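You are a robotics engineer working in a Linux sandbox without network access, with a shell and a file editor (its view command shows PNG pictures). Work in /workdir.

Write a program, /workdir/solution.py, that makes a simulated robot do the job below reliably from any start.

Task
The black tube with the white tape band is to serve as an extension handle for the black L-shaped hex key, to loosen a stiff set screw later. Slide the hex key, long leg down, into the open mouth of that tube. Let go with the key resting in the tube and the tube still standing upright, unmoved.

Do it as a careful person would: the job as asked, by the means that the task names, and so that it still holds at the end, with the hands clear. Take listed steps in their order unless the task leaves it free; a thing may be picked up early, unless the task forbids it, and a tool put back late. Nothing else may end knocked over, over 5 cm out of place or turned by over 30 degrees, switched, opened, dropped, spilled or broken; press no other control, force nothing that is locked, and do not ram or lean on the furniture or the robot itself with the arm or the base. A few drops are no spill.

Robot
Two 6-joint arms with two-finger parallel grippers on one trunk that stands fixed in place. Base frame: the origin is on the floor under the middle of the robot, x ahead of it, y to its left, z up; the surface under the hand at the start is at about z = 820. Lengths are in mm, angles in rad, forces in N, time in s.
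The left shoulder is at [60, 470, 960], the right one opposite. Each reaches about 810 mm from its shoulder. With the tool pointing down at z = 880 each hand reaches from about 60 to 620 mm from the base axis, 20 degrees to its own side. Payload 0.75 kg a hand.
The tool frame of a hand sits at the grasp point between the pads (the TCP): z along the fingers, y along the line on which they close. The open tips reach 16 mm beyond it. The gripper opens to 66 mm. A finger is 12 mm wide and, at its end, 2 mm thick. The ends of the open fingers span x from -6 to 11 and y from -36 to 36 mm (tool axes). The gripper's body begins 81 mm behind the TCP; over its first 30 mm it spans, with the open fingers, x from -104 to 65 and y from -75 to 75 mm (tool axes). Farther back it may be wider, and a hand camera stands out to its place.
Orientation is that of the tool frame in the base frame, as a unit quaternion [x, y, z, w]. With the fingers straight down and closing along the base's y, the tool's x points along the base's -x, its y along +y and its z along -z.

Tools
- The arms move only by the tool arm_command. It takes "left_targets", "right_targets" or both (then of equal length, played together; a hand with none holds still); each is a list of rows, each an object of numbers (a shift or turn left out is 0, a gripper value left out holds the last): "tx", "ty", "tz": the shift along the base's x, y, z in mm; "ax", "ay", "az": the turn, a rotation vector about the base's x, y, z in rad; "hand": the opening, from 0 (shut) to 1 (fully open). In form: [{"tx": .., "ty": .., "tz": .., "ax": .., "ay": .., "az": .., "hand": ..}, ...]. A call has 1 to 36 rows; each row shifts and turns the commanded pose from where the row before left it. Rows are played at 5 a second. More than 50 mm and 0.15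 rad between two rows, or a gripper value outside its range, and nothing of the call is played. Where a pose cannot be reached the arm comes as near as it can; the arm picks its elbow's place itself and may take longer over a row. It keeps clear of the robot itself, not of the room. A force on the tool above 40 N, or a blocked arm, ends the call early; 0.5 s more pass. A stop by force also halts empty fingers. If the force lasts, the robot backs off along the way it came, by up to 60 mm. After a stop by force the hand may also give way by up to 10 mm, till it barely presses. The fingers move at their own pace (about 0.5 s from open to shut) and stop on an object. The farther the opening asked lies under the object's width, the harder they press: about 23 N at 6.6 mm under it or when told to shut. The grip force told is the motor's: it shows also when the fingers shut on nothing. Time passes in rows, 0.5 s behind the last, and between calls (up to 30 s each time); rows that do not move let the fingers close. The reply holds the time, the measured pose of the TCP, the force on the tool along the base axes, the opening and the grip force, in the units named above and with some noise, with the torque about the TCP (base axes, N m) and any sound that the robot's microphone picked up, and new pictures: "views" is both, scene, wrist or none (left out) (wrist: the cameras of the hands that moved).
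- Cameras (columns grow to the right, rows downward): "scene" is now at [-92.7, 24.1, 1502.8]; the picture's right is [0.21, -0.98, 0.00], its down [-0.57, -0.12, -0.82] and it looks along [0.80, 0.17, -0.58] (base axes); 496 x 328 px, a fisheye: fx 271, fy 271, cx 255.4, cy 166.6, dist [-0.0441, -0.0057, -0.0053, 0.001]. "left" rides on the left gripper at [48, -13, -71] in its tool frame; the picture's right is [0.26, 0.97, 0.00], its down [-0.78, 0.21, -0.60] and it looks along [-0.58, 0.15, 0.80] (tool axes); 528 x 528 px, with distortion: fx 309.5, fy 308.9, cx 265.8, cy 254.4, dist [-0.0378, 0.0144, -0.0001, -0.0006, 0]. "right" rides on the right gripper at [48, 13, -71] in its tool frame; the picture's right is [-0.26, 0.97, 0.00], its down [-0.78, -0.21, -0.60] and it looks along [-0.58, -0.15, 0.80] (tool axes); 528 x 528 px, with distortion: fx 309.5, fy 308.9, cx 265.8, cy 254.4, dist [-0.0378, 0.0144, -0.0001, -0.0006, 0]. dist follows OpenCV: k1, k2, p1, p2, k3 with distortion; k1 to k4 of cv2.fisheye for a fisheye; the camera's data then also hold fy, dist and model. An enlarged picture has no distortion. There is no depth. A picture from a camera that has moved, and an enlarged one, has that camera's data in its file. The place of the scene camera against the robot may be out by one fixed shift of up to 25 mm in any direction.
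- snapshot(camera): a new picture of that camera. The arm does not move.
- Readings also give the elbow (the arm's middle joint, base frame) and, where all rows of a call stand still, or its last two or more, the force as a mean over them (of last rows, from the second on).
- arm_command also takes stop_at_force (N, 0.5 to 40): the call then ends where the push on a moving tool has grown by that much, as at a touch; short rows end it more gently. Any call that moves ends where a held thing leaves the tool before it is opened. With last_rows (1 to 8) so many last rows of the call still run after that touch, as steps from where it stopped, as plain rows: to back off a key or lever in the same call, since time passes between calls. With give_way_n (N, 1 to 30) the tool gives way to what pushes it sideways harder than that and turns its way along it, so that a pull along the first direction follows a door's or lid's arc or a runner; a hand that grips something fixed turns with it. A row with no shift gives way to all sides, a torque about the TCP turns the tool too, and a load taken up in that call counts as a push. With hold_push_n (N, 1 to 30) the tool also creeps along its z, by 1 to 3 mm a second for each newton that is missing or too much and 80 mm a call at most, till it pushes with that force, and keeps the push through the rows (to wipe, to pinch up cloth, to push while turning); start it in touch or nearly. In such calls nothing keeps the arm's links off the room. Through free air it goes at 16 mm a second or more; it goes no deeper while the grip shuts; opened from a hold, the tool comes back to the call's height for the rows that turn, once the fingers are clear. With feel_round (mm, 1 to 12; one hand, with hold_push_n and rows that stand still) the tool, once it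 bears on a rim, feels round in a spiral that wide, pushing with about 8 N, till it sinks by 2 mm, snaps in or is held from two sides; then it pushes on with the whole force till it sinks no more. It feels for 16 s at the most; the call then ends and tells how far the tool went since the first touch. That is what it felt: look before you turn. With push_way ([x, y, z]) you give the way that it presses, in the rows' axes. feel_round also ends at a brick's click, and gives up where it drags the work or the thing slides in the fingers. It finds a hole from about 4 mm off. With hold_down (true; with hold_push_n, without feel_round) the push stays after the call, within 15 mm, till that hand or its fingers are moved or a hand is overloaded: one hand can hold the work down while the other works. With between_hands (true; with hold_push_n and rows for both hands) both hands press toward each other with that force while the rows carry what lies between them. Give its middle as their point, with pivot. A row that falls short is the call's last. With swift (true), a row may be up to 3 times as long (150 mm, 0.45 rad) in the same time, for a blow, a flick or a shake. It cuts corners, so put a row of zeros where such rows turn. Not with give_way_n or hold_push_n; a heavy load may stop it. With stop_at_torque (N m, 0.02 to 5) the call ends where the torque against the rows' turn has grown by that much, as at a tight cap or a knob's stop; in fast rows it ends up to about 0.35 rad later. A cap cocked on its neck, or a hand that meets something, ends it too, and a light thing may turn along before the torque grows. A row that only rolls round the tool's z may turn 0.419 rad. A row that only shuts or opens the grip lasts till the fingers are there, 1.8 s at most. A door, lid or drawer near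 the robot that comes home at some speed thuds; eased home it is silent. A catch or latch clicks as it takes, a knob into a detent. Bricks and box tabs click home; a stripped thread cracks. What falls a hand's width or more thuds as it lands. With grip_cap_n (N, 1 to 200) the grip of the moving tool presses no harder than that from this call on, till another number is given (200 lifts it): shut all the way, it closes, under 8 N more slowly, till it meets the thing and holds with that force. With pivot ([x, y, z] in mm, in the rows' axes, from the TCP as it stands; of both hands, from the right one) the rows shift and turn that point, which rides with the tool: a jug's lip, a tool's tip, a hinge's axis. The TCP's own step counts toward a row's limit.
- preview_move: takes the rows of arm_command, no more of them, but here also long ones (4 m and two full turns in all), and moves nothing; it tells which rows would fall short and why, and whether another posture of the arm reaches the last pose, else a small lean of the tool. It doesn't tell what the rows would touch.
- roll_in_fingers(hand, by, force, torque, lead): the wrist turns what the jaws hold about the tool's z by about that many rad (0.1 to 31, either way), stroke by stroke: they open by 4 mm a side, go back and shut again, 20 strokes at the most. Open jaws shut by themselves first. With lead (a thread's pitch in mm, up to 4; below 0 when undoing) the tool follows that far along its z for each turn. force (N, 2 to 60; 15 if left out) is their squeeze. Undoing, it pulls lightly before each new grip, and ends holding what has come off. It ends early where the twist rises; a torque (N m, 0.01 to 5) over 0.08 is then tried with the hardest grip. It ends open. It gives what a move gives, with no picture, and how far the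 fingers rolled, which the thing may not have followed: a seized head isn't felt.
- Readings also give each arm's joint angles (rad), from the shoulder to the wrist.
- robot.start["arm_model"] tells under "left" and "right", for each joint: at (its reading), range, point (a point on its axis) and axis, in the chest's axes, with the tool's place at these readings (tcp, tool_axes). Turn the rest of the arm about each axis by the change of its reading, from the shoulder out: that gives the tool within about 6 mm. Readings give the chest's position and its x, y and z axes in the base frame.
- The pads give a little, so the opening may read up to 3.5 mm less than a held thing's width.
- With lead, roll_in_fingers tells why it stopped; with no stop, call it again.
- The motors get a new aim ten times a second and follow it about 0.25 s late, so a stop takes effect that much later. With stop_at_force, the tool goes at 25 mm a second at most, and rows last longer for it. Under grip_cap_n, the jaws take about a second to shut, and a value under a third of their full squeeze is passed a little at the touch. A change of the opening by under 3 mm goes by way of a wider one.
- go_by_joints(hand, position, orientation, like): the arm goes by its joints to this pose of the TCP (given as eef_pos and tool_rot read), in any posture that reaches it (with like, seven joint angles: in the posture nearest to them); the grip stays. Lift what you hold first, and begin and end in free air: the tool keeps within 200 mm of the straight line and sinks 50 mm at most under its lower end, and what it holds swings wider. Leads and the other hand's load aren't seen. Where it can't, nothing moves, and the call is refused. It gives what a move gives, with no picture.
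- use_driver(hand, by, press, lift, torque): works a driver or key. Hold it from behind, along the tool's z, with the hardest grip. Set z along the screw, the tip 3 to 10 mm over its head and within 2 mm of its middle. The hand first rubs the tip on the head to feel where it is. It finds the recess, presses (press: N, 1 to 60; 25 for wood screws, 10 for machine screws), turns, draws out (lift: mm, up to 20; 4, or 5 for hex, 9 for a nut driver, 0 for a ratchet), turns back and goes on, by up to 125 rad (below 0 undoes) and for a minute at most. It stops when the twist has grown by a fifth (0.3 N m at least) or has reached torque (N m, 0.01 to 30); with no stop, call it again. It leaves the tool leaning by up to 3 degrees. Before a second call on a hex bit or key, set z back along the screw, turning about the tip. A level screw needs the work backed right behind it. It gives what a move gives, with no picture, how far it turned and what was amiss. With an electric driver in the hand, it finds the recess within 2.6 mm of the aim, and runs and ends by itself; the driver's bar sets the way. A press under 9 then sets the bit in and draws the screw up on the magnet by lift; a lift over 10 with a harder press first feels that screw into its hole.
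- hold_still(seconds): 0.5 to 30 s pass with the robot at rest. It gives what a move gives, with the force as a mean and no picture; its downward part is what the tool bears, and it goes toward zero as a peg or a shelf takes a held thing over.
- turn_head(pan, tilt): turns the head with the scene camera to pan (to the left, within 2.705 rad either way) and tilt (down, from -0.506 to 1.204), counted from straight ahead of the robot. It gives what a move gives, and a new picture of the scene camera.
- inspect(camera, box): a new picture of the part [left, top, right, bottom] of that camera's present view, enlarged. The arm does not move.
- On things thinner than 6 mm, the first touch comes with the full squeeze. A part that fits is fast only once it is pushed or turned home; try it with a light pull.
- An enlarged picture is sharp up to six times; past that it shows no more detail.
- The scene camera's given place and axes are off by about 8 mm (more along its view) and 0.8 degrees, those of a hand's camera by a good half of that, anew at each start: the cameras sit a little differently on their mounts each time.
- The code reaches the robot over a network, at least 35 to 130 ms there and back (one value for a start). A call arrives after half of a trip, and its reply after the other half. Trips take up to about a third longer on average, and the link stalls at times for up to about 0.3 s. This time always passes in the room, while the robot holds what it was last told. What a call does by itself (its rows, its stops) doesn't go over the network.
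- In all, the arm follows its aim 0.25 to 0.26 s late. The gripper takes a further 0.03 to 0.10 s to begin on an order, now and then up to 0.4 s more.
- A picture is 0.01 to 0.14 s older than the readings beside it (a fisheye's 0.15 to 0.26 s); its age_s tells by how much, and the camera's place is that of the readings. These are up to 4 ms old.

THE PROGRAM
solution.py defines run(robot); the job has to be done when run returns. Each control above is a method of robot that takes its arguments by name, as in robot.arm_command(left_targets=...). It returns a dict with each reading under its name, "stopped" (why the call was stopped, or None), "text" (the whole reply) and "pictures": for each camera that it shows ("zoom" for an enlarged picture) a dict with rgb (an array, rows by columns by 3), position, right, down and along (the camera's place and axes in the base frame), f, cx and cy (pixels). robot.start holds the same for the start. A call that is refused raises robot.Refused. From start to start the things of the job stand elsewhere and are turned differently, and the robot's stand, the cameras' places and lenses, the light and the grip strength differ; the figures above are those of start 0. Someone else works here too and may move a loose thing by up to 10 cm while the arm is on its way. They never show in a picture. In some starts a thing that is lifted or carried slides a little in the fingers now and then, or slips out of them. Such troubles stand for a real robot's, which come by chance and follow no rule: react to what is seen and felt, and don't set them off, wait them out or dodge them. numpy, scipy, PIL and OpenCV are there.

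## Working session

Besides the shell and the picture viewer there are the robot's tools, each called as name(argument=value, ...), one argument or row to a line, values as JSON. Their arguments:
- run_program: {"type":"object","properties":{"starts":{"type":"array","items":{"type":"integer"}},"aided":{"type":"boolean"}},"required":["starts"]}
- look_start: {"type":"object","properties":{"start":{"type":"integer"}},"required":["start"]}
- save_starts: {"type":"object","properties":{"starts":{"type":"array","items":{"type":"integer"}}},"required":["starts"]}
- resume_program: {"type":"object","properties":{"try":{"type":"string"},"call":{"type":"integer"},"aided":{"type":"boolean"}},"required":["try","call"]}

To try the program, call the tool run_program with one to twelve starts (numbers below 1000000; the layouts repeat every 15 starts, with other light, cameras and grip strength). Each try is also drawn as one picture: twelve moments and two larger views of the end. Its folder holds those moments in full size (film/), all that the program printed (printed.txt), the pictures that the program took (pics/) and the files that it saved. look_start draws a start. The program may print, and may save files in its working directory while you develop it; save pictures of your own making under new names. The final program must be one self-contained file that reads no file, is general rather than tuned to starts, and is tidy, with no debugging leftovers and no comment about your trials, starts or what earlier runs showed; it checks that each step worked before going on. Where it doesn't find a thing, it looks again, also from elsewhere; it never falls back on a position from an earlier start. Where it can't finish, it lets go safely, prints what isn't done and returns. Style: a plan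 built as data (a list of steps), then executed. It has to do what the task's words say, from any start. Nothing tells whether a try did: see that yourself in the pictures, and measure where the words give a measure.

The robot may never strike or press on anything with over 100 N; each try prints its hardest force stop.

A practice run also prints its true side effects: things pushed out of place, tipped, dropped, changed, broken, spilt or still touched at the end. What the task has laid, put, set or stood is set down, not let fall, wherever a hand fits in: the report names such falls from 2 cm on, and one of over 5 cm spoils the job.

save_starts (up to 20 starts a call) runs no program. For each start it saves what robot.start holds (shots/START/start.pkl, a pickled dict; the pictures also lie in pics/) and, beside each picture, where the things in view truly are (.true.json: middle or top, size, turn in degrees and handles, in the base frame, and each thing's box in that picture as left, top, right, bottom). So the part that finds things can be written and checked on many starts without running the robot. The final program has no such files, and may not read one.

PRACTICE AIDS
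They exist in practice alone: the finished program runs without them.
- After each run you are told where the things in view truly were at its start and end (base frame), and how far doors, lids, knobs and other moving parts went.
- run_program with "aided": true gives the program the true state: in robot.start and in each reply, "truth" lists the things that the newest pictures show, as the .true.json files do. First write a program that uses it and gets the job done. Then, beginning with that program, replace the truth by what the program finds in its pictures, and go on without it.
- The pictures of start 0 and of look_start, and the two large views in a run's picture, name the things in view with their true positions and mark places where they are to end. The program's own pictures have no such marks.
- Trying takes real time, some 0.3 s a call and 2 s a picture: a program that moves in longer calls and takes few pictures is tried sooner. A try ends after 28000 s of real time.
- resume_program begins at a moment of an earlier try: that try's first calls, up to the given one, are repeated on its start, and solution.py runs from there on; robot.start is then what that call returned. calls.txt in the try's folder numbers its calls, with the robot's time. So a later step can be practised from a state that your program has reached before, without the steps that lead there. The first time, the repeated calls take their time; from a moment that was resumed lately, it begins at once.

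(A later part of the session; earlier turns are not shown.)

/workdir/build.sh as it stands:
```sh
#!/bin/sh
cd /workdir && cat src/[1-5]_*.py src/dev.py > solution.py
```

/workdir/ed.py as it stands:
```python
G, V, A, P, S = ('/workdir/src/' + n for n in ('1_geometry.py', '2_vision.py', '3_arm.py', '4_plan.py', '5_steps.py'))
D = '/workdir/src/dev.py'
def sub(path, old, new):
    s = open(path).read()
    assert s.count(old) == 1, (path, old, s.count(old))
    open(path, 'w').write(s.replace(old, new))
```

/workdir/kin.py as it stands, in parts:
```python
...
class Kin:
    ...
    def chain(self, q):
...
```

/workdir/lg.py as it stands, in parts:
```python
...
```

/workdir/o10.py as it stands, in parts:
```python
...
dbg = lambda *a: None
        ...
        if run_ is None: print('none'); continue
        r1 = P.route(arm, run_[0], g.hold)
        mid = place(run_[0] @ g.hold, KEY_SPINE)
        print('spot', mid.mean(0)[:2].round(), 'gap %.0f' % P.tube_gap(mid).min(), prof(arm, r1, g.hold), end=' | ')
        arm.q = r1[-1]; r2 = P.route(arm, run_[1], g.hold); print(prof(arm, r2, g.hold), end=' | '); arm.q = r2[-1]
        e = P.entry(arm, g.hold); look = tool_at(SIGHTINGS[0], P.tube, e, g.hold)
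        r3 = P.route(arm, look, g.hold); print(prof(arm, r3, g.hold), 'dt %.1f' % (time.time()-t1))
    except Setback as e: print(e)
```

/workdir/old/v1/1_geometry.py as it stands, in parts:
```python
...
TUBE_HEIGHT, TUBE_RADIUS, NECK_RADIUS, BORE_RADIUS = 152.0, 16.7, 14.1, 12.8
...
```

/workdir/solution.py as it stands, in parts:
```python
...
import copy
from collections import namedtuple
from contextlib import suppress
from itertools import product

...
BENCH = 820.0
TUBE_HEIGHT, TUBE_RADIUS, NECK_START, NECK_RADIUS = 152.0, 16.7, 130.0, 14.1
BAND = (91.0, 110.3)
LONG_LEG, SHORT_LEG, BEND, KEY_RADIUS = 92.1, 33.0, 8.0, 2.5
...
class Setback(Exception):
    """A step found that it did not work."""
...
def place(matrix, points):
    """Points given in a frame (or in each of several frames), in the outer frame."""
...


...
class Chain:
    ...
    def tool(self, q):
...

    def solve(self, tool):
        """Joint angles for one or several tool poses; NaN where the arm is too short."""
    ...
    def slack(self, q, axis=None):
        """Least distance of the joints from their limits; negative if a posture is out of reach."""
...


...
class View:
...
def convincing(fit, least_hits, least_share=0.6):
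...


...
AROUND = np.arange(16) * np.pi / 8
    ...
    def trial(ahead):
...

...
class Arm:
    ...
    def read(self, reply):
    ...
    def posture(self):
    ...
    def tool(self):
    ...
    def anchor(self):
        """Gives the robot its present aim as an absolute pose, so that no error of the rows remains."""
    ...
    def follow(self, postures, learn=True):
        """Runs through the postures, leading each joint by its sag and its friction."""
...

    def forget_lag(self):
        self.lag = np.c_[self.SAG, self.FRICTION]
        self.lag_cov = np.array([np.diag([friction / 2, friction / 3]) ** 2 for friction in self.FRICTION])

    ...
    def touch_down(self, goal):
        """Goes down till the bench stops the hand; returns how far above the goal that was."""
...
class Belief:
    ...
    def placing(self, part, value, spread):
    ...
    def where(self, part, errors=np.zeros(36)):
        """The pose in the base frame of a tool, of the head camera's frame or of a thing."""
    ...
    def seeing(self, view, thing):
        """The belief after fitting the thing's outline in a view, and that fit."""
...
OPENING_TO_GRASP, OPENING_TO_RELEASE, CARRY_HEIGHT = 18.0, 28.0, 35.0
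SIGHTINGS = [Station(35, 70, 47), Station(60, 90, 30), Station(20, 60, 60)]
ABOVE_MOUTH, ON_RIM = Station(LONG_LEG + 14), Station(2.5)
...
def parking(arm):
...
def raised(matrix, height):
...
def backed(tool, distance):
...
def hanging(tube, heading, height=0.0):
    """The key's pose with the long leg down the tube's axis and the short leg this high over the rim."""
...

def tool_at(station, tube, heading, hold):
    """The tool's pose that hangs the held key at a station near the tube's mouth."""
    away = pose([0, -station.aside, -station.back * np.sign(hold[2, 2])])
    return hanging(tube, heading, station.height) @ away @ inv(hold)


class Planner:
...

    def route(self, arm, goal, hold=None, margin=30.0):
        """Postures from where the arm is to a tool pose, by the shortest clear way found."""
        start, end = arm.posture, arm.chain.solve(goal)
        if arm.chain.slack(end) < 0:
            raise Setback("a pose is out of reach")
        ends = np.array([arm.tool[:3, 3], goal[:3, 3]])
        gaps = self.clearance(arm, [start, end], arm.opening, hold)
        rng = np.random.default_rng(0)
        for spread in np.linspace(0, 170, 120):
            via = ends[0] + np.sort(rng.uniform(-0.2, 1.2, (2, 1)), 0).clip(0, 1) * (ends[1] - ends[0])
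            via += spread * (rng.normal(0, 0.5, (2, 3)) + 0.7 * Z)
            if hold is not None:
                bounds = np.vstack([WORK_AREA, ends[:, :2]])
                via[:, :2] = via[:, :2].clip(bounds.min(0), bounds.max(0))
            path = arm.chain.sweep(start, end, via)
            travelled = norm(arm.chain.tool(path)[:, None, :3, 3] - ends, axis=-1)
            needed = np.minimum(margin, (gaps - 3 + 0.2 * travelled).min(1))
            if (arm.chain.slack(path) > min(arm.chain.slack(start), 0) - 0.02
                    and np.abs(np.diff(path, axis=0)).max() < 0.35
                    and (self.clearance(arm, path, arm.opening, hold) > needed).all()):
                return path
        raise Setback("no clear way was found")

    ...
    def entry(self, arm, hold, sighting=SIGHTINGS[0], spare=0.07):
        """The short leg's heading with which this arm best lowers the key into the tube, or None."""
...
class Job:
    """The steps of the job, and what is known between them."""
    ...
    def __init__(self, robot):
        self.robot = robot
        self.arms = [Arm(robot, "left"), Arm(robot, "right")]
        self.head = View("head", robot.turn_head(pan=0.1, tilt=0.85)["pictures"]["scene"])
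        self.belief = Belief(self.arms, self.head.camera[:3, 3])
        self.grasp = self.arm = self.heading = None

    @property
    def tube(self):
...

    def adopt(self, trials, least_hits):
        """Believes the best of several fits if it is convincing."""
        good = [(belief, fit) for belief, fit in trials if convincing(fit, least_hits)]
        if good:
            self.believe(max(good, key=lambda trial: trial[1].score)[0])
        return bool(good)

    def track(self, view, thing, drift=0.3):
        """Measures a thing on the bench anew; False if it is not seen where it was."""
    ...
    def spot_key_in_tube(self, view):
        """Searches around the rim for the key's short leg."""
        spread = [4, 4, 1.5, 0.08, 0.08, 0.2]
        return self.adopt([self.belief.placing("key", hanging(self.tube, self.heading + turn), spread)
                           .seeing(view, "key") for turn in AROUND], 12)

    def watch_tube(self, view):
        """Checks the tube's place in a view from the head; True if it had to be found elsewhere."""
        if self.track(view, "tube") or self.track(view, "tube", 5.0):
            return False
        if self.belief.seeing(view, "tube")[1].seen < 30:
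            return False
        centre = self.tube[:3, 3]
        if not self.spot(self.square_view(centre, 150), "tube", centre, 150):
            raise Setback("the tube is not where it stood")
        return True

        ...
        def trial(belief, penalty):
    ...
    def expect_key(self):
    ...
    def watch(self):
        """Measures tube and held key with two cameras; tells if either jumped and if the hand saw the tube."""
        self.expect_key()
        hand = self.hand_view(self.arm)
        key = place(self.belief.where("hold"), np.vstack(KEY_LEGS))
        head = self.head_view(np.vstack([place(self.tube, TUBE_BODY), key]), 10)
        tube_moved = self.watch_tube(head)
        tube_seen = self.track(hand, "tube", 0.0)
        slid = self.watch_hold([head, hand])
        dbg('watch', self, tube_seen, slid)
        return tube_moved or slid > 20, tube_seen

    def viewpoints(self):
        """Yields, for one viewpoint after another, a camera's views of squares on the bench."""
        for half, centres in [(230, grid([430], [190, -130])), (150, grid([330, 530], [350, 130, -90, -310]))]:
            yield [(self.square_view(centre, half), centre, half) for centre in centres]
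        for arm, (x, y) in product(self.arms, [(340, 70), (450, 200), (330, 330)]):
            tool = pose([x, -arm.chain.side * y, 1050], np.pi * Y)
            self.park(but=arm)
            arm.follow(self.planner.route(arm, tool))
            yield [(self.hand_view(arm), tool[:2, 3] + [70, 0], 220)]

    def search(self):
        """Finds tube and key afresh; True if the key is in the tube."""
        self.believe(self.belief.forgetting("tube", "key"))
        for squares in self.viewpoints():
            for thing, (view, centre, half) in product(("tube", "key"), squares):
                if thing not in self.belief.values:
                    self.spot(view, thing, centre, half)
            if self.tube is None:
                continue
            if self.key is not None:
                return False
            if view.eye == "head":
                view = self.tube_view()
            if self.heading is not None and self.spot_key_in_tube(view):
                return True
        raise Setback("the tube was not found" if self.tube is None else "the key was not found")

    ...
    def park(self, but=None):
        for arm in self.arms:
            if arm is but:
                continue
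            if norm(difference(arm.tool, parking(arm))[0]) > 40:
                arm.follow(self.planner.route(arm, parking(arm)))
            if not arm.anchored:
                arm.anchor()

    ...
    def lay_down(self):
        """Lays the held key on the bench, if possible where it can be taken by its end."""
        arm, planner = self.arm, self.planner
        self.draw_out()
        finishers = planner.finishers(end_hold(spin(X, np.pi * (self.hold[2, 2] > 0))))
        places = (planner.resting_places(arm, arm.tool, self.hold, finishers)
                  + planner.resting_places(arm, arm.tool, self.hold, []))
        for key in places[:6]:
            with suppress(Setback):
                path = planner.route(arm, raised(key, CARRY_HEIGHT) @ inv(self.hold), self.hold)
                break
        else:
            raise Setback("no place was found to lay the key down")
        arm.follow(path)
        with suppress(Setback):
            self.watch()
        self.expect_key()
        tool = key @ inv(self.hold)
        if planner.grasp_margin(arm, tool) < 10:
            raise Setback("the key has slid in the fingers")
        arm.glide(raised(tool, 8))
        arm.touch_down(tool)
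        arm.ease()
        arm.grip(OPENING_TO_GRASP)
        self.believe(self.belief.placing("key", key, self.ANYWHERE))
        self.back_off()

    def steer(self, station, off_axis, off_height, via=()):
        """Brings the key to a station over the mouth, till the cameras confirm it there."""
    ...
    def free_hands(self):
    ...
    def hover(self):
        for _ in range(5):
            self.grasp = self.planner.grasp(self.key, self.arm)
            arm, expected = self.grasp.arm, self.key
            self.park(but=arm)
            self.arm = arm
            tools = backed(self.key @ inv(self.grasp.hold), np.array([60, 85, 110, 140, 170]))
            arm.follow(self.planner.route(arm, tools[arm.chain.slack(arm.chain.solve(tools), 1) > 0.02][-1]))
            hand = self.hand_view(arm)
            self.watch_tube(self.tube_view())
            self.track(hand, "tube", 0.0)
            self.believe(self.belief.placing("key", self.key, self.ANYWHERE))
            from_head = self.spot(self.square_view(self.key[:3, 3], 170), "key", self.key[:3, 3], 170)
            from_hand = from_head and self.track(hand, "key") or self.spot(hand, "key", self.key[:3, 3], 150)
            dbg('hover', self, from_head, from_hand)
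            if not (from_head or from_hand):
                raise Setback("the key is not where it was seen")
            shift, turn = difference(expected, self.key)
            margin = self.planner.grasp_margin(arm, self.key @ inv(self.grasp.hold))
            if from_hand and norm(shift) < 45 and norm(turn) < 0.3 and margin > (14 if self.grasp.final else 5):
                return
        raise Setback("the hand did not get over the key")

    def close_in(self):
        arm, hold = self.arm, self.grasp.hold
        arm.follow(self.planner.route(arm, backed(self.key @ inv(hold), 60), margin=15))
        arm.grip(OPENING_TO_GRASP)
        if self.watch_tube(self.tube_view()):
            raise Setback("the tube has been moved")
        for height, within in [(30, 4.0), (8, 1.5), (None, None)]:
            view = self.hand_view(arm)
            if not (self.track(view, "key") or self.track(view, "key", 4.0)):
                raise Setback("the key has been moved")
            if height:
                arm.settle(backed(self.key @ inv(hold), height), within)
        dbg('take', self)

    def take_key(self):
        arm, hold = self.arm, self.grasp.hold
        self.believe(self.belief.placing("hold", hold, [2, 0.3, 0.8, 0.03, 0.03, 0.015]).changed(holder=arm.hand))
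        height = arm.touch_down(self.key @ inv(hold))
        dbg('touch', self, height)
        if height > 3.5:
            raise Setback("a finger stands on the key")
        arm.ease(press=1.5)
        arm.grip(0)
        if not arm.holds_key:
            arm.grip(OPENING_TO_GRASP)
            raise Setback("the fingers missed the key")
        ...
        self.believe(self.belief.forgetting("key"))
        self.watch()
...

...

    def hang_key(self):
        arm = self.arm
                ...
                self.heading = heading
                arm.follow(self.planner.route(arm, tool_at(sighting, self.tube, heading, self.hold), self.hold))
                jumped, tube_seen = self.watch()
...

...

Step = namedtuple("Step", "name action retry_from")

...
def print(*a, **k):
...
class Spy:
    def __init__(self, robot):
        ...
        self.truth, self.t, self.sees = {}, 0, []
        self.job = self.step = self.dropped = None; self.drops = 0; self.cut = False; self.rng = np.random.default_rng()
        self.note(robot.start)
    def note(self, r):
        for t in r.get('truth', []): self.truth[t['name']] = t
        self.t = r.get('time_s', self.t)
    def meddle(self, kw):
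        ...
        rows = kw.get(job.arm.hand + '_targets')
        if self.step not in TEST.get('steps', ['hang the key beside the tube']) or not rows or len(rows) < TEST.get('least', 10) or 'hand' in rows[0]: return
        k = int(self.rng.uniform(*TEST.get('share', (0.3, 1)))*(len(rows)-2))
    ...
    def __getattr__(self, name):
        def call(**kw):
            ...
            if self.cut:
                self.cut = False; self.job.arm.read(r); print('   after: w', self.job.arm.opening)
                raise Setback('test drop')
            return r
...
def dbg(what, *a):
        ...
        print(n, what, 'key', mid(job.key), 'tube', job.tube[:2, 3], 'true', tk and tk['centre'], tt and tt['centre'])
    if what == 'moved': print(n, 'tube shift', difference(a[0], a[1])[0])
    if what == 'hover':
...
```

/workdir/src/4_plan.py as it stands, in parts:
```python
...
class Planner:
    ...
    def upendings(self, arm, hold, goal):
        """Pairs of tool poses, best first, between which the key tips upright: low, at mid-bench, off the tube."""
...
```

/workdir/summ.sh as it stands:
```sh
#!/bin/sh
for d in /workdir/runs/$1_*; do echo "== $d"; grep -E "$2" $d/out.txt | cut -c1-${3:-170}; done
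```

```bash
cd /workdir && python - <<'EOF'
from ed import *
sub(P, '''    def route(self, arm, goal, hold=None, margin=30.0):
        """Postures from where the arm is to a tool pose by a short clear way; a held key stays low if it can."""
        start, end = arm.posture, arm.chain.solve(goal)
        if arm.chain.slack(end) < 0:
''', '''    def route(self, arm, goals, hold=None, margin=30.0):
        """Postures from where the arm is through the tool poses."""
        path = arm.posture[None]
        for goal in goals:
            path = np.vstack([path, self.passage(arm, path[-1], arm.chain.solve(goal), hold, margin)])
        return path[1:]

    def first_route(self, arm, choices, hold):
        """The route through the first list of tool poses that has one."""
        for goals in islice(choices, 6):
            with suppress(Setback):
                return self.route(arm, goals, hold)
        return None

    def passage(self, arm, start, end, hold, margin):
        """A short clear way between two postures; a held key stays low if it can."""
        if arm.chain.slack(end) < 0:
''')
sub(G, "from itertools import product", "from itertools import islice, product")
sub(G, "from collections import namedtuple", "from collections import Counter, namedtuple")
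sub(G, "TUBE_HEIGHT, TUBE_RADIUS, NECK_START, NECK_RADIUS = 152.0, 16.7, 130.0, 14.1", "TUBE_HEIGHT, TUBE_RADIUS, NECK_START, NECK_RADIUS, BORE_RADIUS = 152.0, 16.7, 130.0, 14.1, 12.8")
sub(P, '''def tool_at(station''', '''def rests_in(tube, key):
    """Whether the key's long leg is in the bore and its short leg on the rim."""
    corner, tip = place(inv(tube) @ key, np.outer([0, LONG_LEG], X))
    return max(norm(corner[:2]), norm(tip[:2])) < BORE_RADIUS + 4 and abs(corner[2] - TUBE_HEIGHT - KEY_RADIUS) < 6


def tool_at(station''')
sub(A, '''    def forget_lag(self):''', '''    def go(self, postures):
        """Follows a route through free air and checks that the arm got to its end."""
        self.follow(postures)
        if np.abs(self.posture - postures[-1]).max() > 0.25:
            self.anchor()
            raise Setback("the arm did not get where it was sent")

    def forget_lag(self):''')

sub(S, "        self.grasp = self.arm = self.heading = None\n", "        self.grasp = self.arm = self.heading = None\n        self.was_over_mouth = False\n")
sub(S, '''    def adopt(self, trials, least_hits):
        """Believes the best of several fits if it is convincing."""
        good = [(belief, fit) for belief, fit in trials if convincing(fit, least_hits)]
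''', '''    def adopt(self, trials, least_hits, least_share=0.6):
        """Believes the best of several fits if it is convincing."""
        dbg('adopt', trials, least_hits)
        good = [(belief, fit) for belief, fit in trials if convincing(fit, least_hits, least_share)]
''')
sub(S, '''        spread = [4, 4, 1.5, 0.08, 0.08, 0.2]
        return self.adopt([self.belief.placing("key", hanging(self.tube, self.heading + turn), spread)
                           .seeing(view, "key") for turn in AROUND], 12)
''', '''        self.track(view, "tube")
        trials = [self.belief.placing("key", hanging(self.tube, self.heading + turn), self.AT_REST).seeing(view, "key")
                  for turn in AROUND]
        return self.adopt([trial for trial in trials if rests_in(trial[0].where("tube"), trial[0].where("key"))], 12, 0.7)
''')
sub(S, "    CREEP = ", "    AT_REST = [4, 4, 1.5, 0.08, 0.08, 0.2]\n    CREEP = ")
sub(S, "arm.follow(self.planner.route(arm, tool))", "arm.go(self.planner.route(arm, [tool]))")
sub(S, "if self.heading is not None and self.spot_key_in_tube(view):", "if self.was_over_mouth and self.spot_key_in_tube(view):")
sub(S, "arm.follow(self.planner.route(arm, parking(arm)))", "arm.go(self.planner.route(arm, [parking(arm)]))")
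sub(S, '''        for key in places[:6]:
            with suppress(Setback):
                path = planner.route(arm, raised(key, CARRY_HEIGHT) @ inv(self.hold), self.hold)
                break
        else:
            raise Setback("no place was found to lay the key down")
        arm.follow(path)
''', '''        path = planner.first_route(arm, ([raised(key, CARRY_HEIGHT) @ inv(self.hold)] for key in places), self.hold)
        if path is None:
            raise Setback("no place was found to lay the key down")
        key = raised(arm.chain.tool(path[-1]) @ self.hold, -CARRY_HEIGHT)
        arm.go(path)
''')
sub(S, "arm.follow(self.planner.route(arm, tools[arm.chain.slack(arm.chain.solve(tools), 1) > 0.02][-1]))", "arm.go(self.planner.route(arm, tools[arm.chain.slack(arm.chain.solve(tools), 1) > 0.02][-1:]))")
sub(S, "arm.follow(self.planner.route(arm, backed(self.key @ inv(hold), 60), margin=15))", "arm.go(self.planner.route(arm, [backed(self.key @ inv(hold), 60)], margin=15))")
sub(S, "        height = arm.touch_down(self.key @ inv(hold))\n", "        self.was_over_mouth = False\n        height = arm.touch_down(self.key @ inv(hold))\n")
sub(S, '''    def hang_key(self):''', '''    def turn_upright(self):
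        arm, planner = self.arm, self.planner
        heading = planner.entry(arm, self.hold)
        if heading is None:
            raise Setback("the key cannot be lowered into the tube as it is held")
        goal = tool_at(SIGHTINGS[0], self.tube, heading, self.hold)
        path = planner.first_route(arm, planner.upendings(arm, self.hold, goal), self.hold)
        arm.go(planner.route(arm, [goal], self.hold) if path is None else path)
        self.watch()

    def hang_key(self):''')
sub(S, "arm.follow(self.planner.route(arm, tool_at(sighting, self.tube, heading, self.hold), self.hold))", "arm.go(self.planner.route(arm, [tool_at(sighting, self.tube, heading, self.hold)], self.hold))")
sub(S, '''        self.expect_key()
        self.steer(ABOVE_MOUTH''', '''        self.expect_key()
        self.was_over_mouth = True
        self.steer(ABOVE_MOUTH''')
s = open(S).read()
i = s.index('Step = namedtuple(')
s = s[:i] + '''Step = namedtuple("Step", "name action retry_from tries")

PLAN = [
    Step("free the hands", Job.free_hands, "free the hands", 5),
    Step("find the tube and the key", Job.find_things, "free the hands", 3),
    Step("hover over the key", Job.hover, "free the hands", 5),
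    Step("close in on the key", Job.close_in, "hover over the key", 6),
    Step("take the key", Job.take_key, "free the hands", 12),
    Step("shift the key if it lies awkwardly", Job.shift_key, "free the hands", 12),
    Step("turn the key upright", Job.turn_upright, "free the hands", 25),
    Step("hang the key beside the tube", Job.hang_key, "free the hands", 8),
    Step("aim at the mouth", Job.aim, "hang the key beside the tube", 6),
    Step("slide the key in", Job.slide_in, "aim at the mouth", 6),
    Step("let go", Job.let_go, "free the hands", 3),
    Step("move the hands clear", Job.free_hands, "move the hands clear", 5),
    Step("check the result", Job.check, "free the hands", 4),
]
MOST_STEPS = 250


def run(robot):
    job, names = Job(robot), [step.name for step in PLAN]
    index, failures = 0, Counter()
    for _ in range(MOST_STEPS):
        step = PLAN[index]
        dbg('step', step.name)
        try:
            next_name, failures[step.name] = step.action(job), 0
        except (Setback, robot.Refused) as trouble:
            print(f"Setback at '{step.name}': {trouble}.")
            next_name = step.retry_from
            failures[step.name] += 1
        index = names.index(next_name) if next_name else index + 1
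        if index == len(PLAN):
            print("Done: the key hangs in the upright tube.")
            return
        if failures[step.name] >= step.tries:
            break
    with suppress(Setback, robot.Refused):
        job.free_hands()
    print(f"Not done: the key is not known to rest in the tube; gave up at '{step.name}'.")
'''
open(S, 'w').write(s)

sub(D, "    if what == 'moved':", '''    if what == 'adopt' and a[1] != 16 and a[0]:
        f = max((t[1] for t in a[0]), key=lambda f: f.score); print(n, '   fit%d' % a[1], '%d/%d' % (f.hits, f.seen), '%.2f' % (f.hits/max(f.seen, 1)), len(a[0]))
    if what == 'moved':''')
sub(D, "['hang the key beside the tube']", "['turn the key upright']")
sub(D, "                self.cut = False; self.job.arm.read(r); print('   after: w', self.job.arm.opening)\n", "                self.cut = False\n                if r['stopped']: return r\n                self.job.arm.read(r); print('   after: w', self.job.arm.opening)\n")
EOF
sed -i 's/P.route(arm, run_\[0\], g.hold)/P.route(arm, run_[:1], g.hold)/; s/P.route(arm, run_\[1\], g.hold)/P.route(arm, run_[1:], g.hold)/; s/P.route(arm, look, g.hold)/P.route(arm, [look], g.hold)/' o10.py; ./build.sh; python -m pyflakes solution.py; python o10.py | head -3
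```

```text
0 left spot [368. 108.] gap 145 n12 <37 -0..0 x351-368 | n20 <38 4..90 x360-368 | n6 <100 89..90 x365-389 dt 0.1
1 left spot [375. 104.] gap 171 n19 <37 -0..0 x367-405 | n17 <38 5..90 x360-374 | n7 <100 89..90 x284-349 dt 0.1
2 left spot [368. 198.] gap 148 n18 <39 -0..2 x341-370 | n19 <38 3..90 x356-366 | n6 <100 89..90 x356-360 dt 0.4
python3.13: No module named pyflakes
```

run_program(
  starts=[20,10,12,5,7,4],
  aided=true,
)

```text
start 20: the program ran to its end; ended at 99 s after 80 calls; force stops 0; side effects: none; picture: runs/024_start20/film.png
truly, at the start (base frame, mm): hex key middle [447.0, 214.0, 822.0], turned -161.0 degrees; short tube top [418.0, 129.0, 831.0], turned 77.0 degrees; white-taped tube middle [418.0, 129.0, 896.0], turned 77.0 degrees
truly, at the end (base frame, mm): hex key middle [439.0, 135.0, 931.0], turned -164.0 degrees; short tube top [418.0, 129.0, 831.0], turned 77.0 degrees; red cap middle [361.0, 679.0, 830.0], turned -90.0 degrees; gauge plunger middle [600.0, -450.0, 1096.0], slid to -0.0 (shut 0.0, open 45.0); check scale middle [385.0, -680.0, 829.0], turned -90.0 degrees; red cap middle [361.0, 725.0, 830.0], turned -90.0 degrees; red cap middle [408.0, 705.0, 830.0], turned -90.0 degrees; check scale tare button middle [299.0, -735.0, 839.0], slid to -0.0 (shut 0.0, open 2.0); cap tray middle [385.0, 725.0, 829.0], turned -90.0 degrees; red cap middle [611.0, -592.0, 987.0], turned -90.0 degrees; white-taped tube middle [418.0, 129.0, 896.0], turned 77.0 degrees; red cap middle [408.0, 751.0, 830.0], turned -90.0 degrees; red cap middle [361.0, 771.0, 830.0], turned -90.0 degrees; red cap middle [611.0, -654.0, 987.0], turned -20.0 degrees; capped black tube middle [611.0, -592.0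, 908.0], turned -90.0 degrees
truly, parts that move: reset button slides from 0 (shut) to 4 (open) mm: -0 at the start, -0 to -0 on the way, -0 at the end; gauge plunger slides from 0 (shut) to 45 (open) mm: -0 at the start, -0 to -0 on the way, -0 at the end; emergency stop button slides from 0 (shut) to 8 (open) mm: 0 at the start, 0 to 0 on the way, 0 at the end; check scale tare button slides from 0 (shut) to 2 (open) mm: -0 at the start, -0 to -0 on the way, -0 at the end

start 10: the program ran to its end; ended at 105 s after 77 calls; force stops 0; side effects: none; picture: runs/024_start10/film.png
truly, at the start (base frame, mm): hex key middle [404.0, 237.0, 822.0], turned 43.0 degrees; short tube top [436.0, -158.0, 831.0], turned 151.0 degrees; white-taped tube middle [436.0, -158.0, 896.0], turned 151.0 degrees
truly, at the end (base frame, mm): hex key middle [455.0, -154.0, 931.0], turned -168.0 degrees; short tube top [436.0, -158.0, 831.0], turned 151.0 degrees; gauge plunger middle [550.0, -500.0, 1096.0], slid to -0.0 (shut 0.0, open 45.0); red cap middle [311.0, 629.0, 830.0], turned -90.0 degrees; red cap middle [358.0, 655.0, 830.0], turned -90.0 degrees; red cap middle [311.0, 675.0, 830.0], turned -90.0 degrees; cap tray middle [335.0, 675.0, 829.0], turned -90.0 degrees; red cap middle [358.0, 701.0, 830.0], turned -90.0 degrees; red cap middle [311.0, 721.0, 830.0], turned -90.0 degrees; red cap middle [561.0, -642.0, 987.0], turned -90.0 degrees; check scale middle [335.0, -730.0, 829.0], turned -90.0 degrees; white-taped tube middle [436.0, -158.0, 896.0], turned 151.0 degrees; capped black tube middle [561.0, -642.0, 908.0], turned -90.0 degrees; red cap middle [561.0, -704.0, 987.0], turned -20.0 degrees; emergency stop button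 middle [607.0, 640.0, 905.0], slid to 0.0 (shut 0.0, open 8.0); rubber stamp middle [440.0, 772.0, 859.0], turned -90.0 degrees
truly, parts that move: gauge plunger slides from 0 (shut) to 45 (open) mm: -0 at the start, -0 to -0 on the way, -0 at the end; emergency stop button slides from 0 (shut) to 8 (open) mm: 0 at the start, 0 to 0 on the way, 0 at the end; reset button slides from 0 (shut) to 4 (open) mm: -0 at the start, -0 to -0 on the way, -0 at the end; cycle button slides from 0 (shut) to 4 (open) mm: -0 at the start, -0 to -0 on the way, -0 at the end

start 12: the program ran to its end; ended at 86 s after 67 calls; force stops 0; side effects: none; picture: runs/024_start12/film.png
truly, at the start (base frame, mm): hex key middle [468.0, 58.0, 822.0], turned 62.0 degrees; short tube top [420.0, -191.0, 831.0], turned 67.0 degrees; white-taped tube middle [420.0, -191.0, 896.0], turned 67.0 degrees; gauge plunger middle [550.0, -550.0, 1096.0], slid to -0.0 (shut 0.0, open 45.0); red cap middle [561.0, -692.0, 987.0], turned -90.0 degrees; outfeed guard middle [702.0, -603.0, 1151.0], slid to 0.0 (shut 0.0, open 380.0)
truly, at the end (base frame, mm): hex key middle [439.0, -186.0, 931.0], turned -171.0 degrees; short tube top [420.0, -191.0, 831.0], turned 67.0 degrees; red cap middle [311.0, 579.0, 830.0], turned -90.0 degrees; gauge plunger middle [550.0, -550.0, 1096.0], slid to -0.0 (shut 0.0, open 45.0); red cap middle [311.0, 625.0, 830.0], turned -90.0 degrees; red cap middle [358.0, 605.0, 830.0], turned -90.0 degrees; cap tray middle [335.0, 625.0, 829.0], turned -90.0 degrees; red cap middle [358.0, 651.0, 830.0], turned -90.0 degrees; red cap middle [311.0, 671.0, 830.0], turned -90.0 degrees; white-taped tube middle [420.0, -191.0, 896.0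], turned 67.0 degrees; red cap middle [561.0, -692.0, 987.0], turned -90.0 degrees; rubber stamp middle [440.0, 722.0, 859.0], turned -90.0 degrees; check scale middle [335.0, -780.0, 829.0], turned -90.0 degrees; emergency stop button middle [607.0, 590.0, 905.0], slid to 0.0 (shut 0.0, open 8.0); capped black tube middle [561.0, -692.0, 908.0], turned -90.0 degrees; red cap middle [561.0, -754.0, 987.0], turned -20.0 degrees
truly, parts that move: gauge plunger slides from 0 (shut) to 45 (open) mm: -0 at the start, -0 to -0 on the way, -0 at the end; outfeed guard slides from 0 (shut) to 380 (open) mm: 0 at the start, 0 to 0 on the way, 0 at the end; reset button slides from 0 (shut) to 4 (open) mm: -0 at the start, -0 to -0 on the way, -0 at the end; emergency stop button slides from 0 (shut) to 8 (open) mm: 0 at the start, 0 to 0 on the way, 0 at the end

start 5: the program ran to its end; ended at 118 s after 94 calls; force stops 0; side effects: none; picture: runs/024_start5/film.png
truly, at the start (base frame, mm): hex key middle [447.0, 214.0, 822.0], turned -161.0 degrees; short tube top [418.0, 129.0, 831.0], turned 77.0 degrees; white-taped tube middle [418.0, 129.0, 896.0], turned 77.0 degrees; red cap middle [361.0, 679.0, 830.0], turned -90.0 degrees; reset button middle [576.0, 682.0, 883.0], slid to -0.0 (shut 0.0, open 4.0); red cap middle [408.0, 705.0, 830.0], turned -90.0 degrees; red cap middle [361.0, 725.0, 830.0], turned -90.0 degrees; cap tray middle [385.0, 725.0, 829.0], turned -90.0 degrees; emergency stop button middle [657.0, 690.0, 905.0], slid to 0.0 (shut 0.0, open 8.0)
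truly, at the end (base frame, mm): hex key middle [438.0, 134.0, 931.0], turned -167.0 degrees; short tube top [418.0, 129.0, 831.0], turned 77.0 degrees; red cap middle [361.0, 679.0, 830.0], turned -90.0 degrees; gauge plunger middle [600.0, -450.0, 1096.0], slid to -0.0 (shut 0.0, open 45.0); check scale middle [385.0, -680.0, 829.0], turned -90.0 degrees; red cap middle [361.0, 725.0, 830.0], turned -90.0 degrees; red cap middle [408.0, 705.0, 830.0], turned -90.0 degrees; check scale tare button middle [299.0, -735.0, 839.0], slid to -0.0 (shut 0.0, open 2.0); cap tray middle [385.0, 725.0, 829.0], turned -90.0 degrees; red cap middle [611.0, -592.0, 987.0], turned -90.0 degrees; white-taped tube middle [418.0, 129.0, 896.0], turned 77.0 degrees; red cap middle [408.0, 751.0, 830.0], turned -90.0 degrees; red cap middle [361.0, 771.0, 830.0], turned -90.0 degrees; red cap middle [611.0, -654.0, 987.0], turned -20.0 degrees; capped black tube middle [611.0, -592.0, 908.0], turned -90.0 degrees
truly, parts that move: reset button slides from 0 (shut) to 4 (open) mm: -0 at the start, -0 to -0 on the way, -0 at the end; emergency stop button slides from 0 (shut) to 8 (open) mm: 0 at the start, 0 to 0 on the way, 0 at the end; gauge plunger slides from 0 (shut) to 45 (open) mm: -0 at the start, -0 to -0 on the way, -0 at the end; check scale tare button slides from 0 (shut) to 2 (open) mm: -0 at the start, -0 to -0 on the way, -0 at the end

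start 7: the program ran to its end; ended at 153 s after 121 calls; force stops 0; side effects: none; picture: runs/024_start7/film.png
truly, at the start (base frame, mm): hex key middle [370.0, 143.0, 822.0], turned -3.0 degrees; short tube top [479.0, 132.0, 831.0], turned 6.0 degrees; white-taped tube middle [479.0, 132.0, 896.0], turned 6.0 degrees
truly, at the end (base frame, mm): hex key middle [496.0, 143.0, 931.0], turned -144.0 degrees; short tube top [479.0, 132.0, 831.0], turned 6.0 degrees; gauge plunger middle [600.0, -450.0, 1096.0], slid to -0.0 (shut 0.0, open 45.0); red cap middle [361.0, 679.0, 830.0], turned -90.0 degrees; check scale middle [385.0, -680.0, 829.0], turned -90.0 degrees; check scale tare button middle [299.0, -735.0, 839.0], slid to -0.0 (shut 0.0, open 2.0); red cap middle [361.0, 725.0, 830.0], turned -90.0 degrees; red cap middle [408.0, 705.0, 830.0], turned -90.0 degrees; red cap middle [611.0, -592.0, 987.0], turned -90.0 degrees; cap tray middle [385.0, 725.0, 829.0], turned -90.0 degrees; red cap middle [361.0, 771.0, 830.0], turned -90.0 degrees; red cap middle [408.0, 751.0, 830.0], turned -90.0 degrees; red cap middle [611.0, -654.0, 987.0], turned -20.0 degrees; capped black tube middle [611.0, -592.0, 908.0], turned -90.0 degrees; white-taped tube middle [479.0, 132.0, 896.0], turned 6.0 degrees
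truly, parts that move: gauge plunger slides from 0 (shut) to 45 (open) mm: -0 at the start, -0 to -0 on the way, -0 at the end; reset button slides from 0 (shut) to 4 (open) mm: -0 at the start, -0 to -0 on the way, -0 at the end; emergency stop button slides from 0 (shut) to 8 (open) mm: 0 at the start, 0 to 0 on the way, 0 at the end; cycle button slides from 0 (shut) to 4 (open) mm: -0 at the start, -0 to -0 on the way, -0 at the end; check scale tare button slides from 0 (shut) to 2 (open) mm: -0 at the start, -0 to -0 on the way, -0 at the end

start 4: the program ran to its end; ended at 298 s after 240 calls; force stops 0; side effects: none; picture: runs/024_start4/film.png
truly, at the start (base frame, mm): hex key middle [381.0, 233.0, 822.0], turned -31.0 degrees; short tube top [539.0, -46.0, 831.0], turned -84.0 degrees; white-taped tube middle [539.0, -46.0, 896.0], turned -84.0 degrees; red cap middle [361.0, 629.0, 830.0], turned -90.0 degrees
truly, at the end (base frame, mm): hex key middle [453.0, 189.0, 822.0], turned -26.0 degrees; short tube top [539.0, -46.0, 831.0], turned -84.0 degrees; red cap middle [361.0, 629.0, 830.0], turned -90.0 degrees; red cap middle [361.0, 675.0, 830.0], turned -90.0 degrees; gauge plunger middle [600.0, -500.0, 1096.0], slid to -0.0 (shut 0.0, open 45.0); red cap middle [408.0, 655.0, 830.0], turned -90.0 degrees; cap tray middle [385.0, 675.0, 829.0], turned -90.0 degrees; red cap middle [361.0, 721.0, 830.0], turned -90.0 degrees; red cap middle [408.0, 701.0, 830.0], turned -90.0 degrees; check scale middle [385.0, -730.0, 829.0], turned -90.0 degrees; red cap middle [611.0, -642.0, 987.0], turned -90.0 degrees; check scale tare button middle [299.0, -785.0, 839.0], slid to -0.0 (shut 0.0, open 2.0); capped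 black tube middle [611.0, -642.0, 908.0], turned -90.0 degrees
truly, parts that move: gauge plunger slides from 0 (shut) to 45 (open) mm: -0 at the start, -0 to -0 on the way, -0 at the end; reset button slides from 0 (shut) to 4 (open) mm: -0 at the start, -0 to -0 on the way, -0 at the end; check scale tare button slides from 0 (shut) to 2 (open) mm: -0 at the start, -0 to -0 on the way, -0 at the end
```

```bash
cd /workdir && grep -v STEP runs/024_start4/out.txt | cut -c1-190 | head -90
```

```text
7    fit30 96/100 0.96 1
7    fit30 102/102 1.00 3
7 found key [378.4 237.1 822.5] tube [536.3 -43.7] true [381.0, 233.0, 822.0] [539.0, -46.0, 896.0]
11    fit30 102/102 1.00 3
11 hover left direct head hand [384. 232.] tube [542. -49.] true [381.0, 233.0] [539.0, -46.0]
Setback at 'close in on the key': the key has been moved.
21    fit30 102/102 1.00 3
21 hover left direct head hand [458. 194.] tube [544. -43.] true [453.0, 189.0] [539.0, -46.0]
25    fit30 102/102 1.00 3
25 hover left shift head hand [458. 194.] tube [544. -42.] true [453.0, 189.0] [539.0, -46.0]
33 take err [-0.7 -0.8  7.5] off [ 0.3 -0.6  0.4 -2.6 -0.2 -0. ]
35 touch [-0.1 -0.9 -5.7]
Setback at 'take the key': a finger stands on the key.
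39    fit30 46/47 0.98 1
39    fit30 102/102 1.00 3
39 found key [458.  193.5 822.6] tube [543.6 -43. ] true [453.0, 189.0, 822.0] [539.0, -46.0, 896.0]
43    fit30 102/102 1.00 3
43 hover left shift head hand [457. 193.] tube [543. -43.] true [453.0, 189.0] [539.0, -46.0]
51 take err [-1.5 -0.9  7.5] off [ 0.4 -1.   0.9 -2.6 -0.4  0. ]
54 touch [ 0.3 -1.8 -5.9]
Setback at 'take the key': a finger stands on the key.
58    fit30 46/47 0.98 1
58    fit30 102/102 1.00 3
58 found key [458.  193.5 822.6] tube [543.6 -43. ] true [453.0, 189.0, 822.0] [539.0, -46.0, 896.0]
62    fit30 102/102 1.00 3
62 hover left shift head hand [457. 193.] tube [543. -43.] true [453.0, 189.0] [539.0, -46.0]
70 take err [-1.7  0.8  7.6] off [ 0.4 -1.2  1.2 -2.6 -0.6  0.1]
72 touch [-2.  -0.4 -5.6]
Setback at 'take the key': a finger stands on the key.
76    fit30 46/47 0.98 1
76    fit30 102/102 1.00 3
76 found key [457.7 193.8 822.6] tube [543.3 -42.7] true [453.0, 189.0, 822.0] [539.0, -46.0, 896.0]
80    fit30 102/102 1.00 3
80 hover left shift head hand [457. 193.] tube [543. -43.] true [453.0, 189.0] [539.0, -46.0]
88 take err [-0.7 -0.3  7. ] off [ 0.3 -1.3  1.4 -2.6 -0.8 -0. ]
91 touch [-2.5 -0.5 -5.5]
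Setback at 'take the key': a finger stands on the key.
95    fit30 46/47 0.98 1
95    fit30 102/102 1.00 3
95 found key [457.8 193.8 822.6] tube [543.3 -42.6] true [453.0, 189.0, 822.0] [539.0, -46.0, 896.0]
99    fit30 102/102 1.00 3
99 hover left shift head hand [457. 194.] tube [543. -43.] true [453.0, 189.0] [539.0, -46.0]
107 take err [-0.7 -0.3  6. ] off [ 0.3 -1.4  1.5 -2.4 -0.9 -0.1]
109 touch [ 0.1 -0.7 -6.1]
Setback at 'take the key': a finger stands on the key.
113    fit30 46/47 0.98 1
113    fit30 102/102 1.00 3
113 found key [457.8 193.8 822.6] tube [543.3 -42.6] true [453.0, 189.0, 822.0] [539.0, -46.0, 896.0]
117    fit30 102/102 1.00 3
117 hover left shift head hand [457. 194.] tube [543. -43.] true [453.0, 189.0] [539.0, -46.0]
125 take err [-0.8 -0.8  6.9] off [ 0.3 -1.4  1.6 -2.4 -0.9 -0.1]
127 touch [-0.2 -1.2 -6.1]
Setback at 'take the key': a finger stands on the key.
131    fit30 46/47 0.98 1
131    fit30 102/102 1.00 3
131 found key [457.8 193.9 822.6] tube [543.2 -42.5] true [453.0, 189.0, 822.0] [539.0, -46.0, 896.0]
135    fit30 102/102 1.00 3
135 hover left shift head hand [457. 194.] tube [543. -43.] true [453.0, 189.0] [539.0, -46.0]
145 take err [-0.3 -0.1  6.4] off [ 0.4 -1.5  1.7 -2.5 -1.  -0.1]
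147 touch [-0.1 -0.3 -5.9]
Setback at 'take the key': a finger stands on the key.
151    fit30 46/47 0.98 1
151    fit30 102/102 1.00 3
151 found key [457.7 194.  822.6] tube [543.1 -42.5] true [453.0, 189.0, 822.0] [539.0, -46.0, 896.0]
155    fit30 102/102 1.00 3
155 hover left shift head hand [457. 194.] tube [543. -43.] true [453.0, 189.0] [539.0, -46.0]
163 take err [-1.3  0.2  7.3] off [ 0.3 -1.5  1.7 -2.5 -1.  -0.1]
165 touch [ 1.4 -0.8 -5.9]
Setback at 'take the key': a finger stands on the key.
169    fit30 46/47 0.98 1
169    fit30 102/102 1.00 3
169 found key [457.9 194.  822.6] tube [543.2 -42.5] true [453.0, 189.0, 822.0] [539.0, -46.0, 896.0]
173    fit30 102/102 1.00 3
173 hover left shift head hand [457. 194.] tube [543. -43.] true [453.0, 189.0] [539.0, -46.0]
181 take err [-1.4 -0.4  6.5] off [ 0.3 -1.5  1.7 -2.4 -1.  -0.1]
183 touch [ 0.5 -1.6 -6.1]
Setback at 'take the key': a finger stands on the key.
187    fit30 46/47 0.98 1
187    fit30 102/102 1.00 3
187 found key [458.  193.9 822.6] tube [543.3 -42.6] true [453.0, 189.0, 822.0] [539.0, -46.0, 896.0]
191    fit30 102/102 1.00 3
191 hover left shift head hand [458. 194.] tube [543. -43.] true [453.0, 189.0] [539.0, -46.0]
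199 take err [-0.3  0.4  8. ] off [ 0.3 -1.5  1.6 -2.4 -1.  -0.2]
201 touch [-0.   0.2 -6.5]
Setback at 'take the key': a finger stands on the key.
205    fit30 46/47 0.98 1
205    fit30 102/102 1.00 3
205 found key [458.  194.1 822.6] tube [543.2 -42.4] true [453.0, 189.0, 822.0] [539.0, -46.0, 896.0]
209    fit30 102/102 1.00 3
209 hover left shift head hand [458. 194.] tube [543. -42.] true [453.0, 189.0] [539.0, -46.0]
```

```bash
cd /workdir && ./summ.sh 024 "Setback|fit12|Done|#" 150 | grep -v "^$" | awk '/start4/{skip=1} /start5/{skip=0} !skip'
```

```text
== /workdir/runs/024_start10
  #27 arm_command stopped in row 15 (left hand): the held thing left the tool; the commanded pose is now the measured one
Setback at 'turn the key upright': stopped in row 15 (left hand): the held thing left the tool; the commanded pose is now the measured one.
77    fit12 28/28 1.00 14
Done: the key hangs in the upright tube.
== /workdir/runs/024_start12
Setback at 'close in on the key': the key has been moved.
67    fit12 28/28 1.00 16
Done: the key hangs in the upright tube.
== /workdir/runs/024_start20
80    fit12 28/28 1.00 15
Done: the key hangs in the upright tube.
== /workdir/runs/024_start5
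Setback at 'close in on the key': the key has been moved.
94    fit12 26/27 0.96 11
Done: the key hangs in the upright tube.
== /workdir/runs/024_start7
Setback at 'close in on the key': the key has been moved.
  #70 arm_command stopped in row 12 (left hand): the held thing left the tool; the commanded pose is now the measured one
Setback at 'turn the key upright': stopped in row 12 (left hand): the held thing left the tool; the commanded pose is now the measured one.
121    fit12 26/27 0.96 16
Done: the key hangs in the upright tube.
```

```bash
cd /workdir && python lg.py 024_start4 26 37 && python - <<'EOF'
import pickle, numpy as np
np.set_printoptions(precision=3, suppress=True, linewidth=220)
log = pickle.load(open('runs/024_start4/log.pkl','rb'))
for i in range(26, 37):
    r = log[i][2]
    if 'left_joint angles' in r: print(i, np.array(r['left_joint angles']), r['left_tool_rot'], r['left_moment'])
EOF
ls runs/024_start4/sees | head -20
```

```text
26 arm_command 7 [   3.2   -3.6 -127.2] None t34.1 [459.6 169.2 898. ] F [ 3.6 -1.9  7.2] w 18.0 0.1 ([453.0, 189.0, 822.0], None, 0) [] 
27 arm_command 2 [0. 0. 0.] 0.2727272727272727 t35.0 [459.6 169.4 897.2] F [ 3.9 -1.8  7.6] w 18.0 0.0 ([453.0, 189.0, 822.0], None, 0) [] 
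28 inspect   None t-1.0 [0.] F [0.] w None None ([453.0, 189.0, 822.0], None, 0) [] 
29 snapshot   None t-1.0 [0.] F [0.] w None None ([453.0, 189.0, 822.0], None, 0) [] 
30 arm_command 5 [  2.1   0.2 -33.8] None t36.9 [461.5 168.4 862.8] F [ 4.  -2.9  5.5] w 18.0 0.0 ([453.0, 189.0, 822.0], None, 0) [] 
31 snapshot   None t-1.0 [0.] F [0.] w None None ([453.0, 189.0, 822.0], None, 0) [] 
32 arm_command 4 [  1.6   0.2 -22.2] None t38.4 [462.8 167.5 840.7] F [ 3.5 -3.2  6.7] w 18.0 0.0 ([453.0, 189.0, 822.0], None, 0) [] 
33 snapshot   None t-1.0 [0.] F [0.] w None None ([453.0, 189.0, 822.0], None, 0) [] 
34 arm_command 4 [  0.9   0.6 -10.3] None t39.9 [462.6 167.5 837.9] F [ 4.8 -4.1 18.7] w 17.5 0.1 ([453.0, 189.0, 822.0], None, 0) [] 
35 arm_command 4 [ 0.2  0.3 -2. ] None t41.3 [462.6 167.6 837.9] F [ 3.9 -3.5 22.4] w 17.7 0.0 ([453.0, 189.0, 822.0], None, 0) [] 
36 arm_command 8 [ 1.1 -4.  93.8] None t43.4 [462.9 168.1 896.7] F [-0.8  1.5 -8.3] w 18.2 0.1 ([453.0, 189.0, 822.0], None, 0) [] 
37 arm_command 18 [-211.6  279.   155.6] None t47.6 [ 256.2  444.2 1076.5] F [ 9.7 -1.6  5.9] w 18.2 0.1 ([453.0, 189.0, 822.0], None, 0) [] 
26 [0.627 0.574 0.    1.274 0.049 1.3   0.176] [0.216, 0.976, -0.02, -0.011] [0.3, 0.26, -0.03]
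27 [0.627 0.574 0.    1.276 0.049 1.299 0.176] [0.216, 0.976, -0.021, -0.012] [0.32, 0.3, 0.0]
30 [0.627 0.621 0.    1.312 0.045 1.216 0.185] [0.211, 0.977, -0.018, -0.012] [0.2, 0.39, -0.02]
32 [0.628 0.658 0.    1.328 0.045 1.164 0.183] [0.211, 0.977, -0.018, -0.011] [0.21, 0.36, 0.05]
34 [0.628 0.658 0.    1.337 0.047 1.15  0.182] [0.211, 0.977, -0.018, -0.009] [0.36, 0.61, -0.17]
35 [0.627 0.654 0.    1.342 0.047 1.143 0.18 ] [0.211, 0.977, -0.021, -0.007] [0.41, 0.75, -0.18]
36 [0.625 0.585 0.    1.258 0.047 1.3   0.185] [0.212, 0.977, -0.02, -0.011] [-0.34, -0.28, 0.01]
007_head.jpg
010_head.jpg
010_left.jpg
011_head.jpg
011_left.jpg
014_head.jpg
015_left.jpg
017_left.jpg
020_head.jpg
020_left.jpg
021_head.jpg
021_left.jpg
024_head.jpg
024_left.jpg
025_head.jpg
025_left.jpg
028_head.jpg
029_left.jpg
031_left.jpg
033_left.jpg
```

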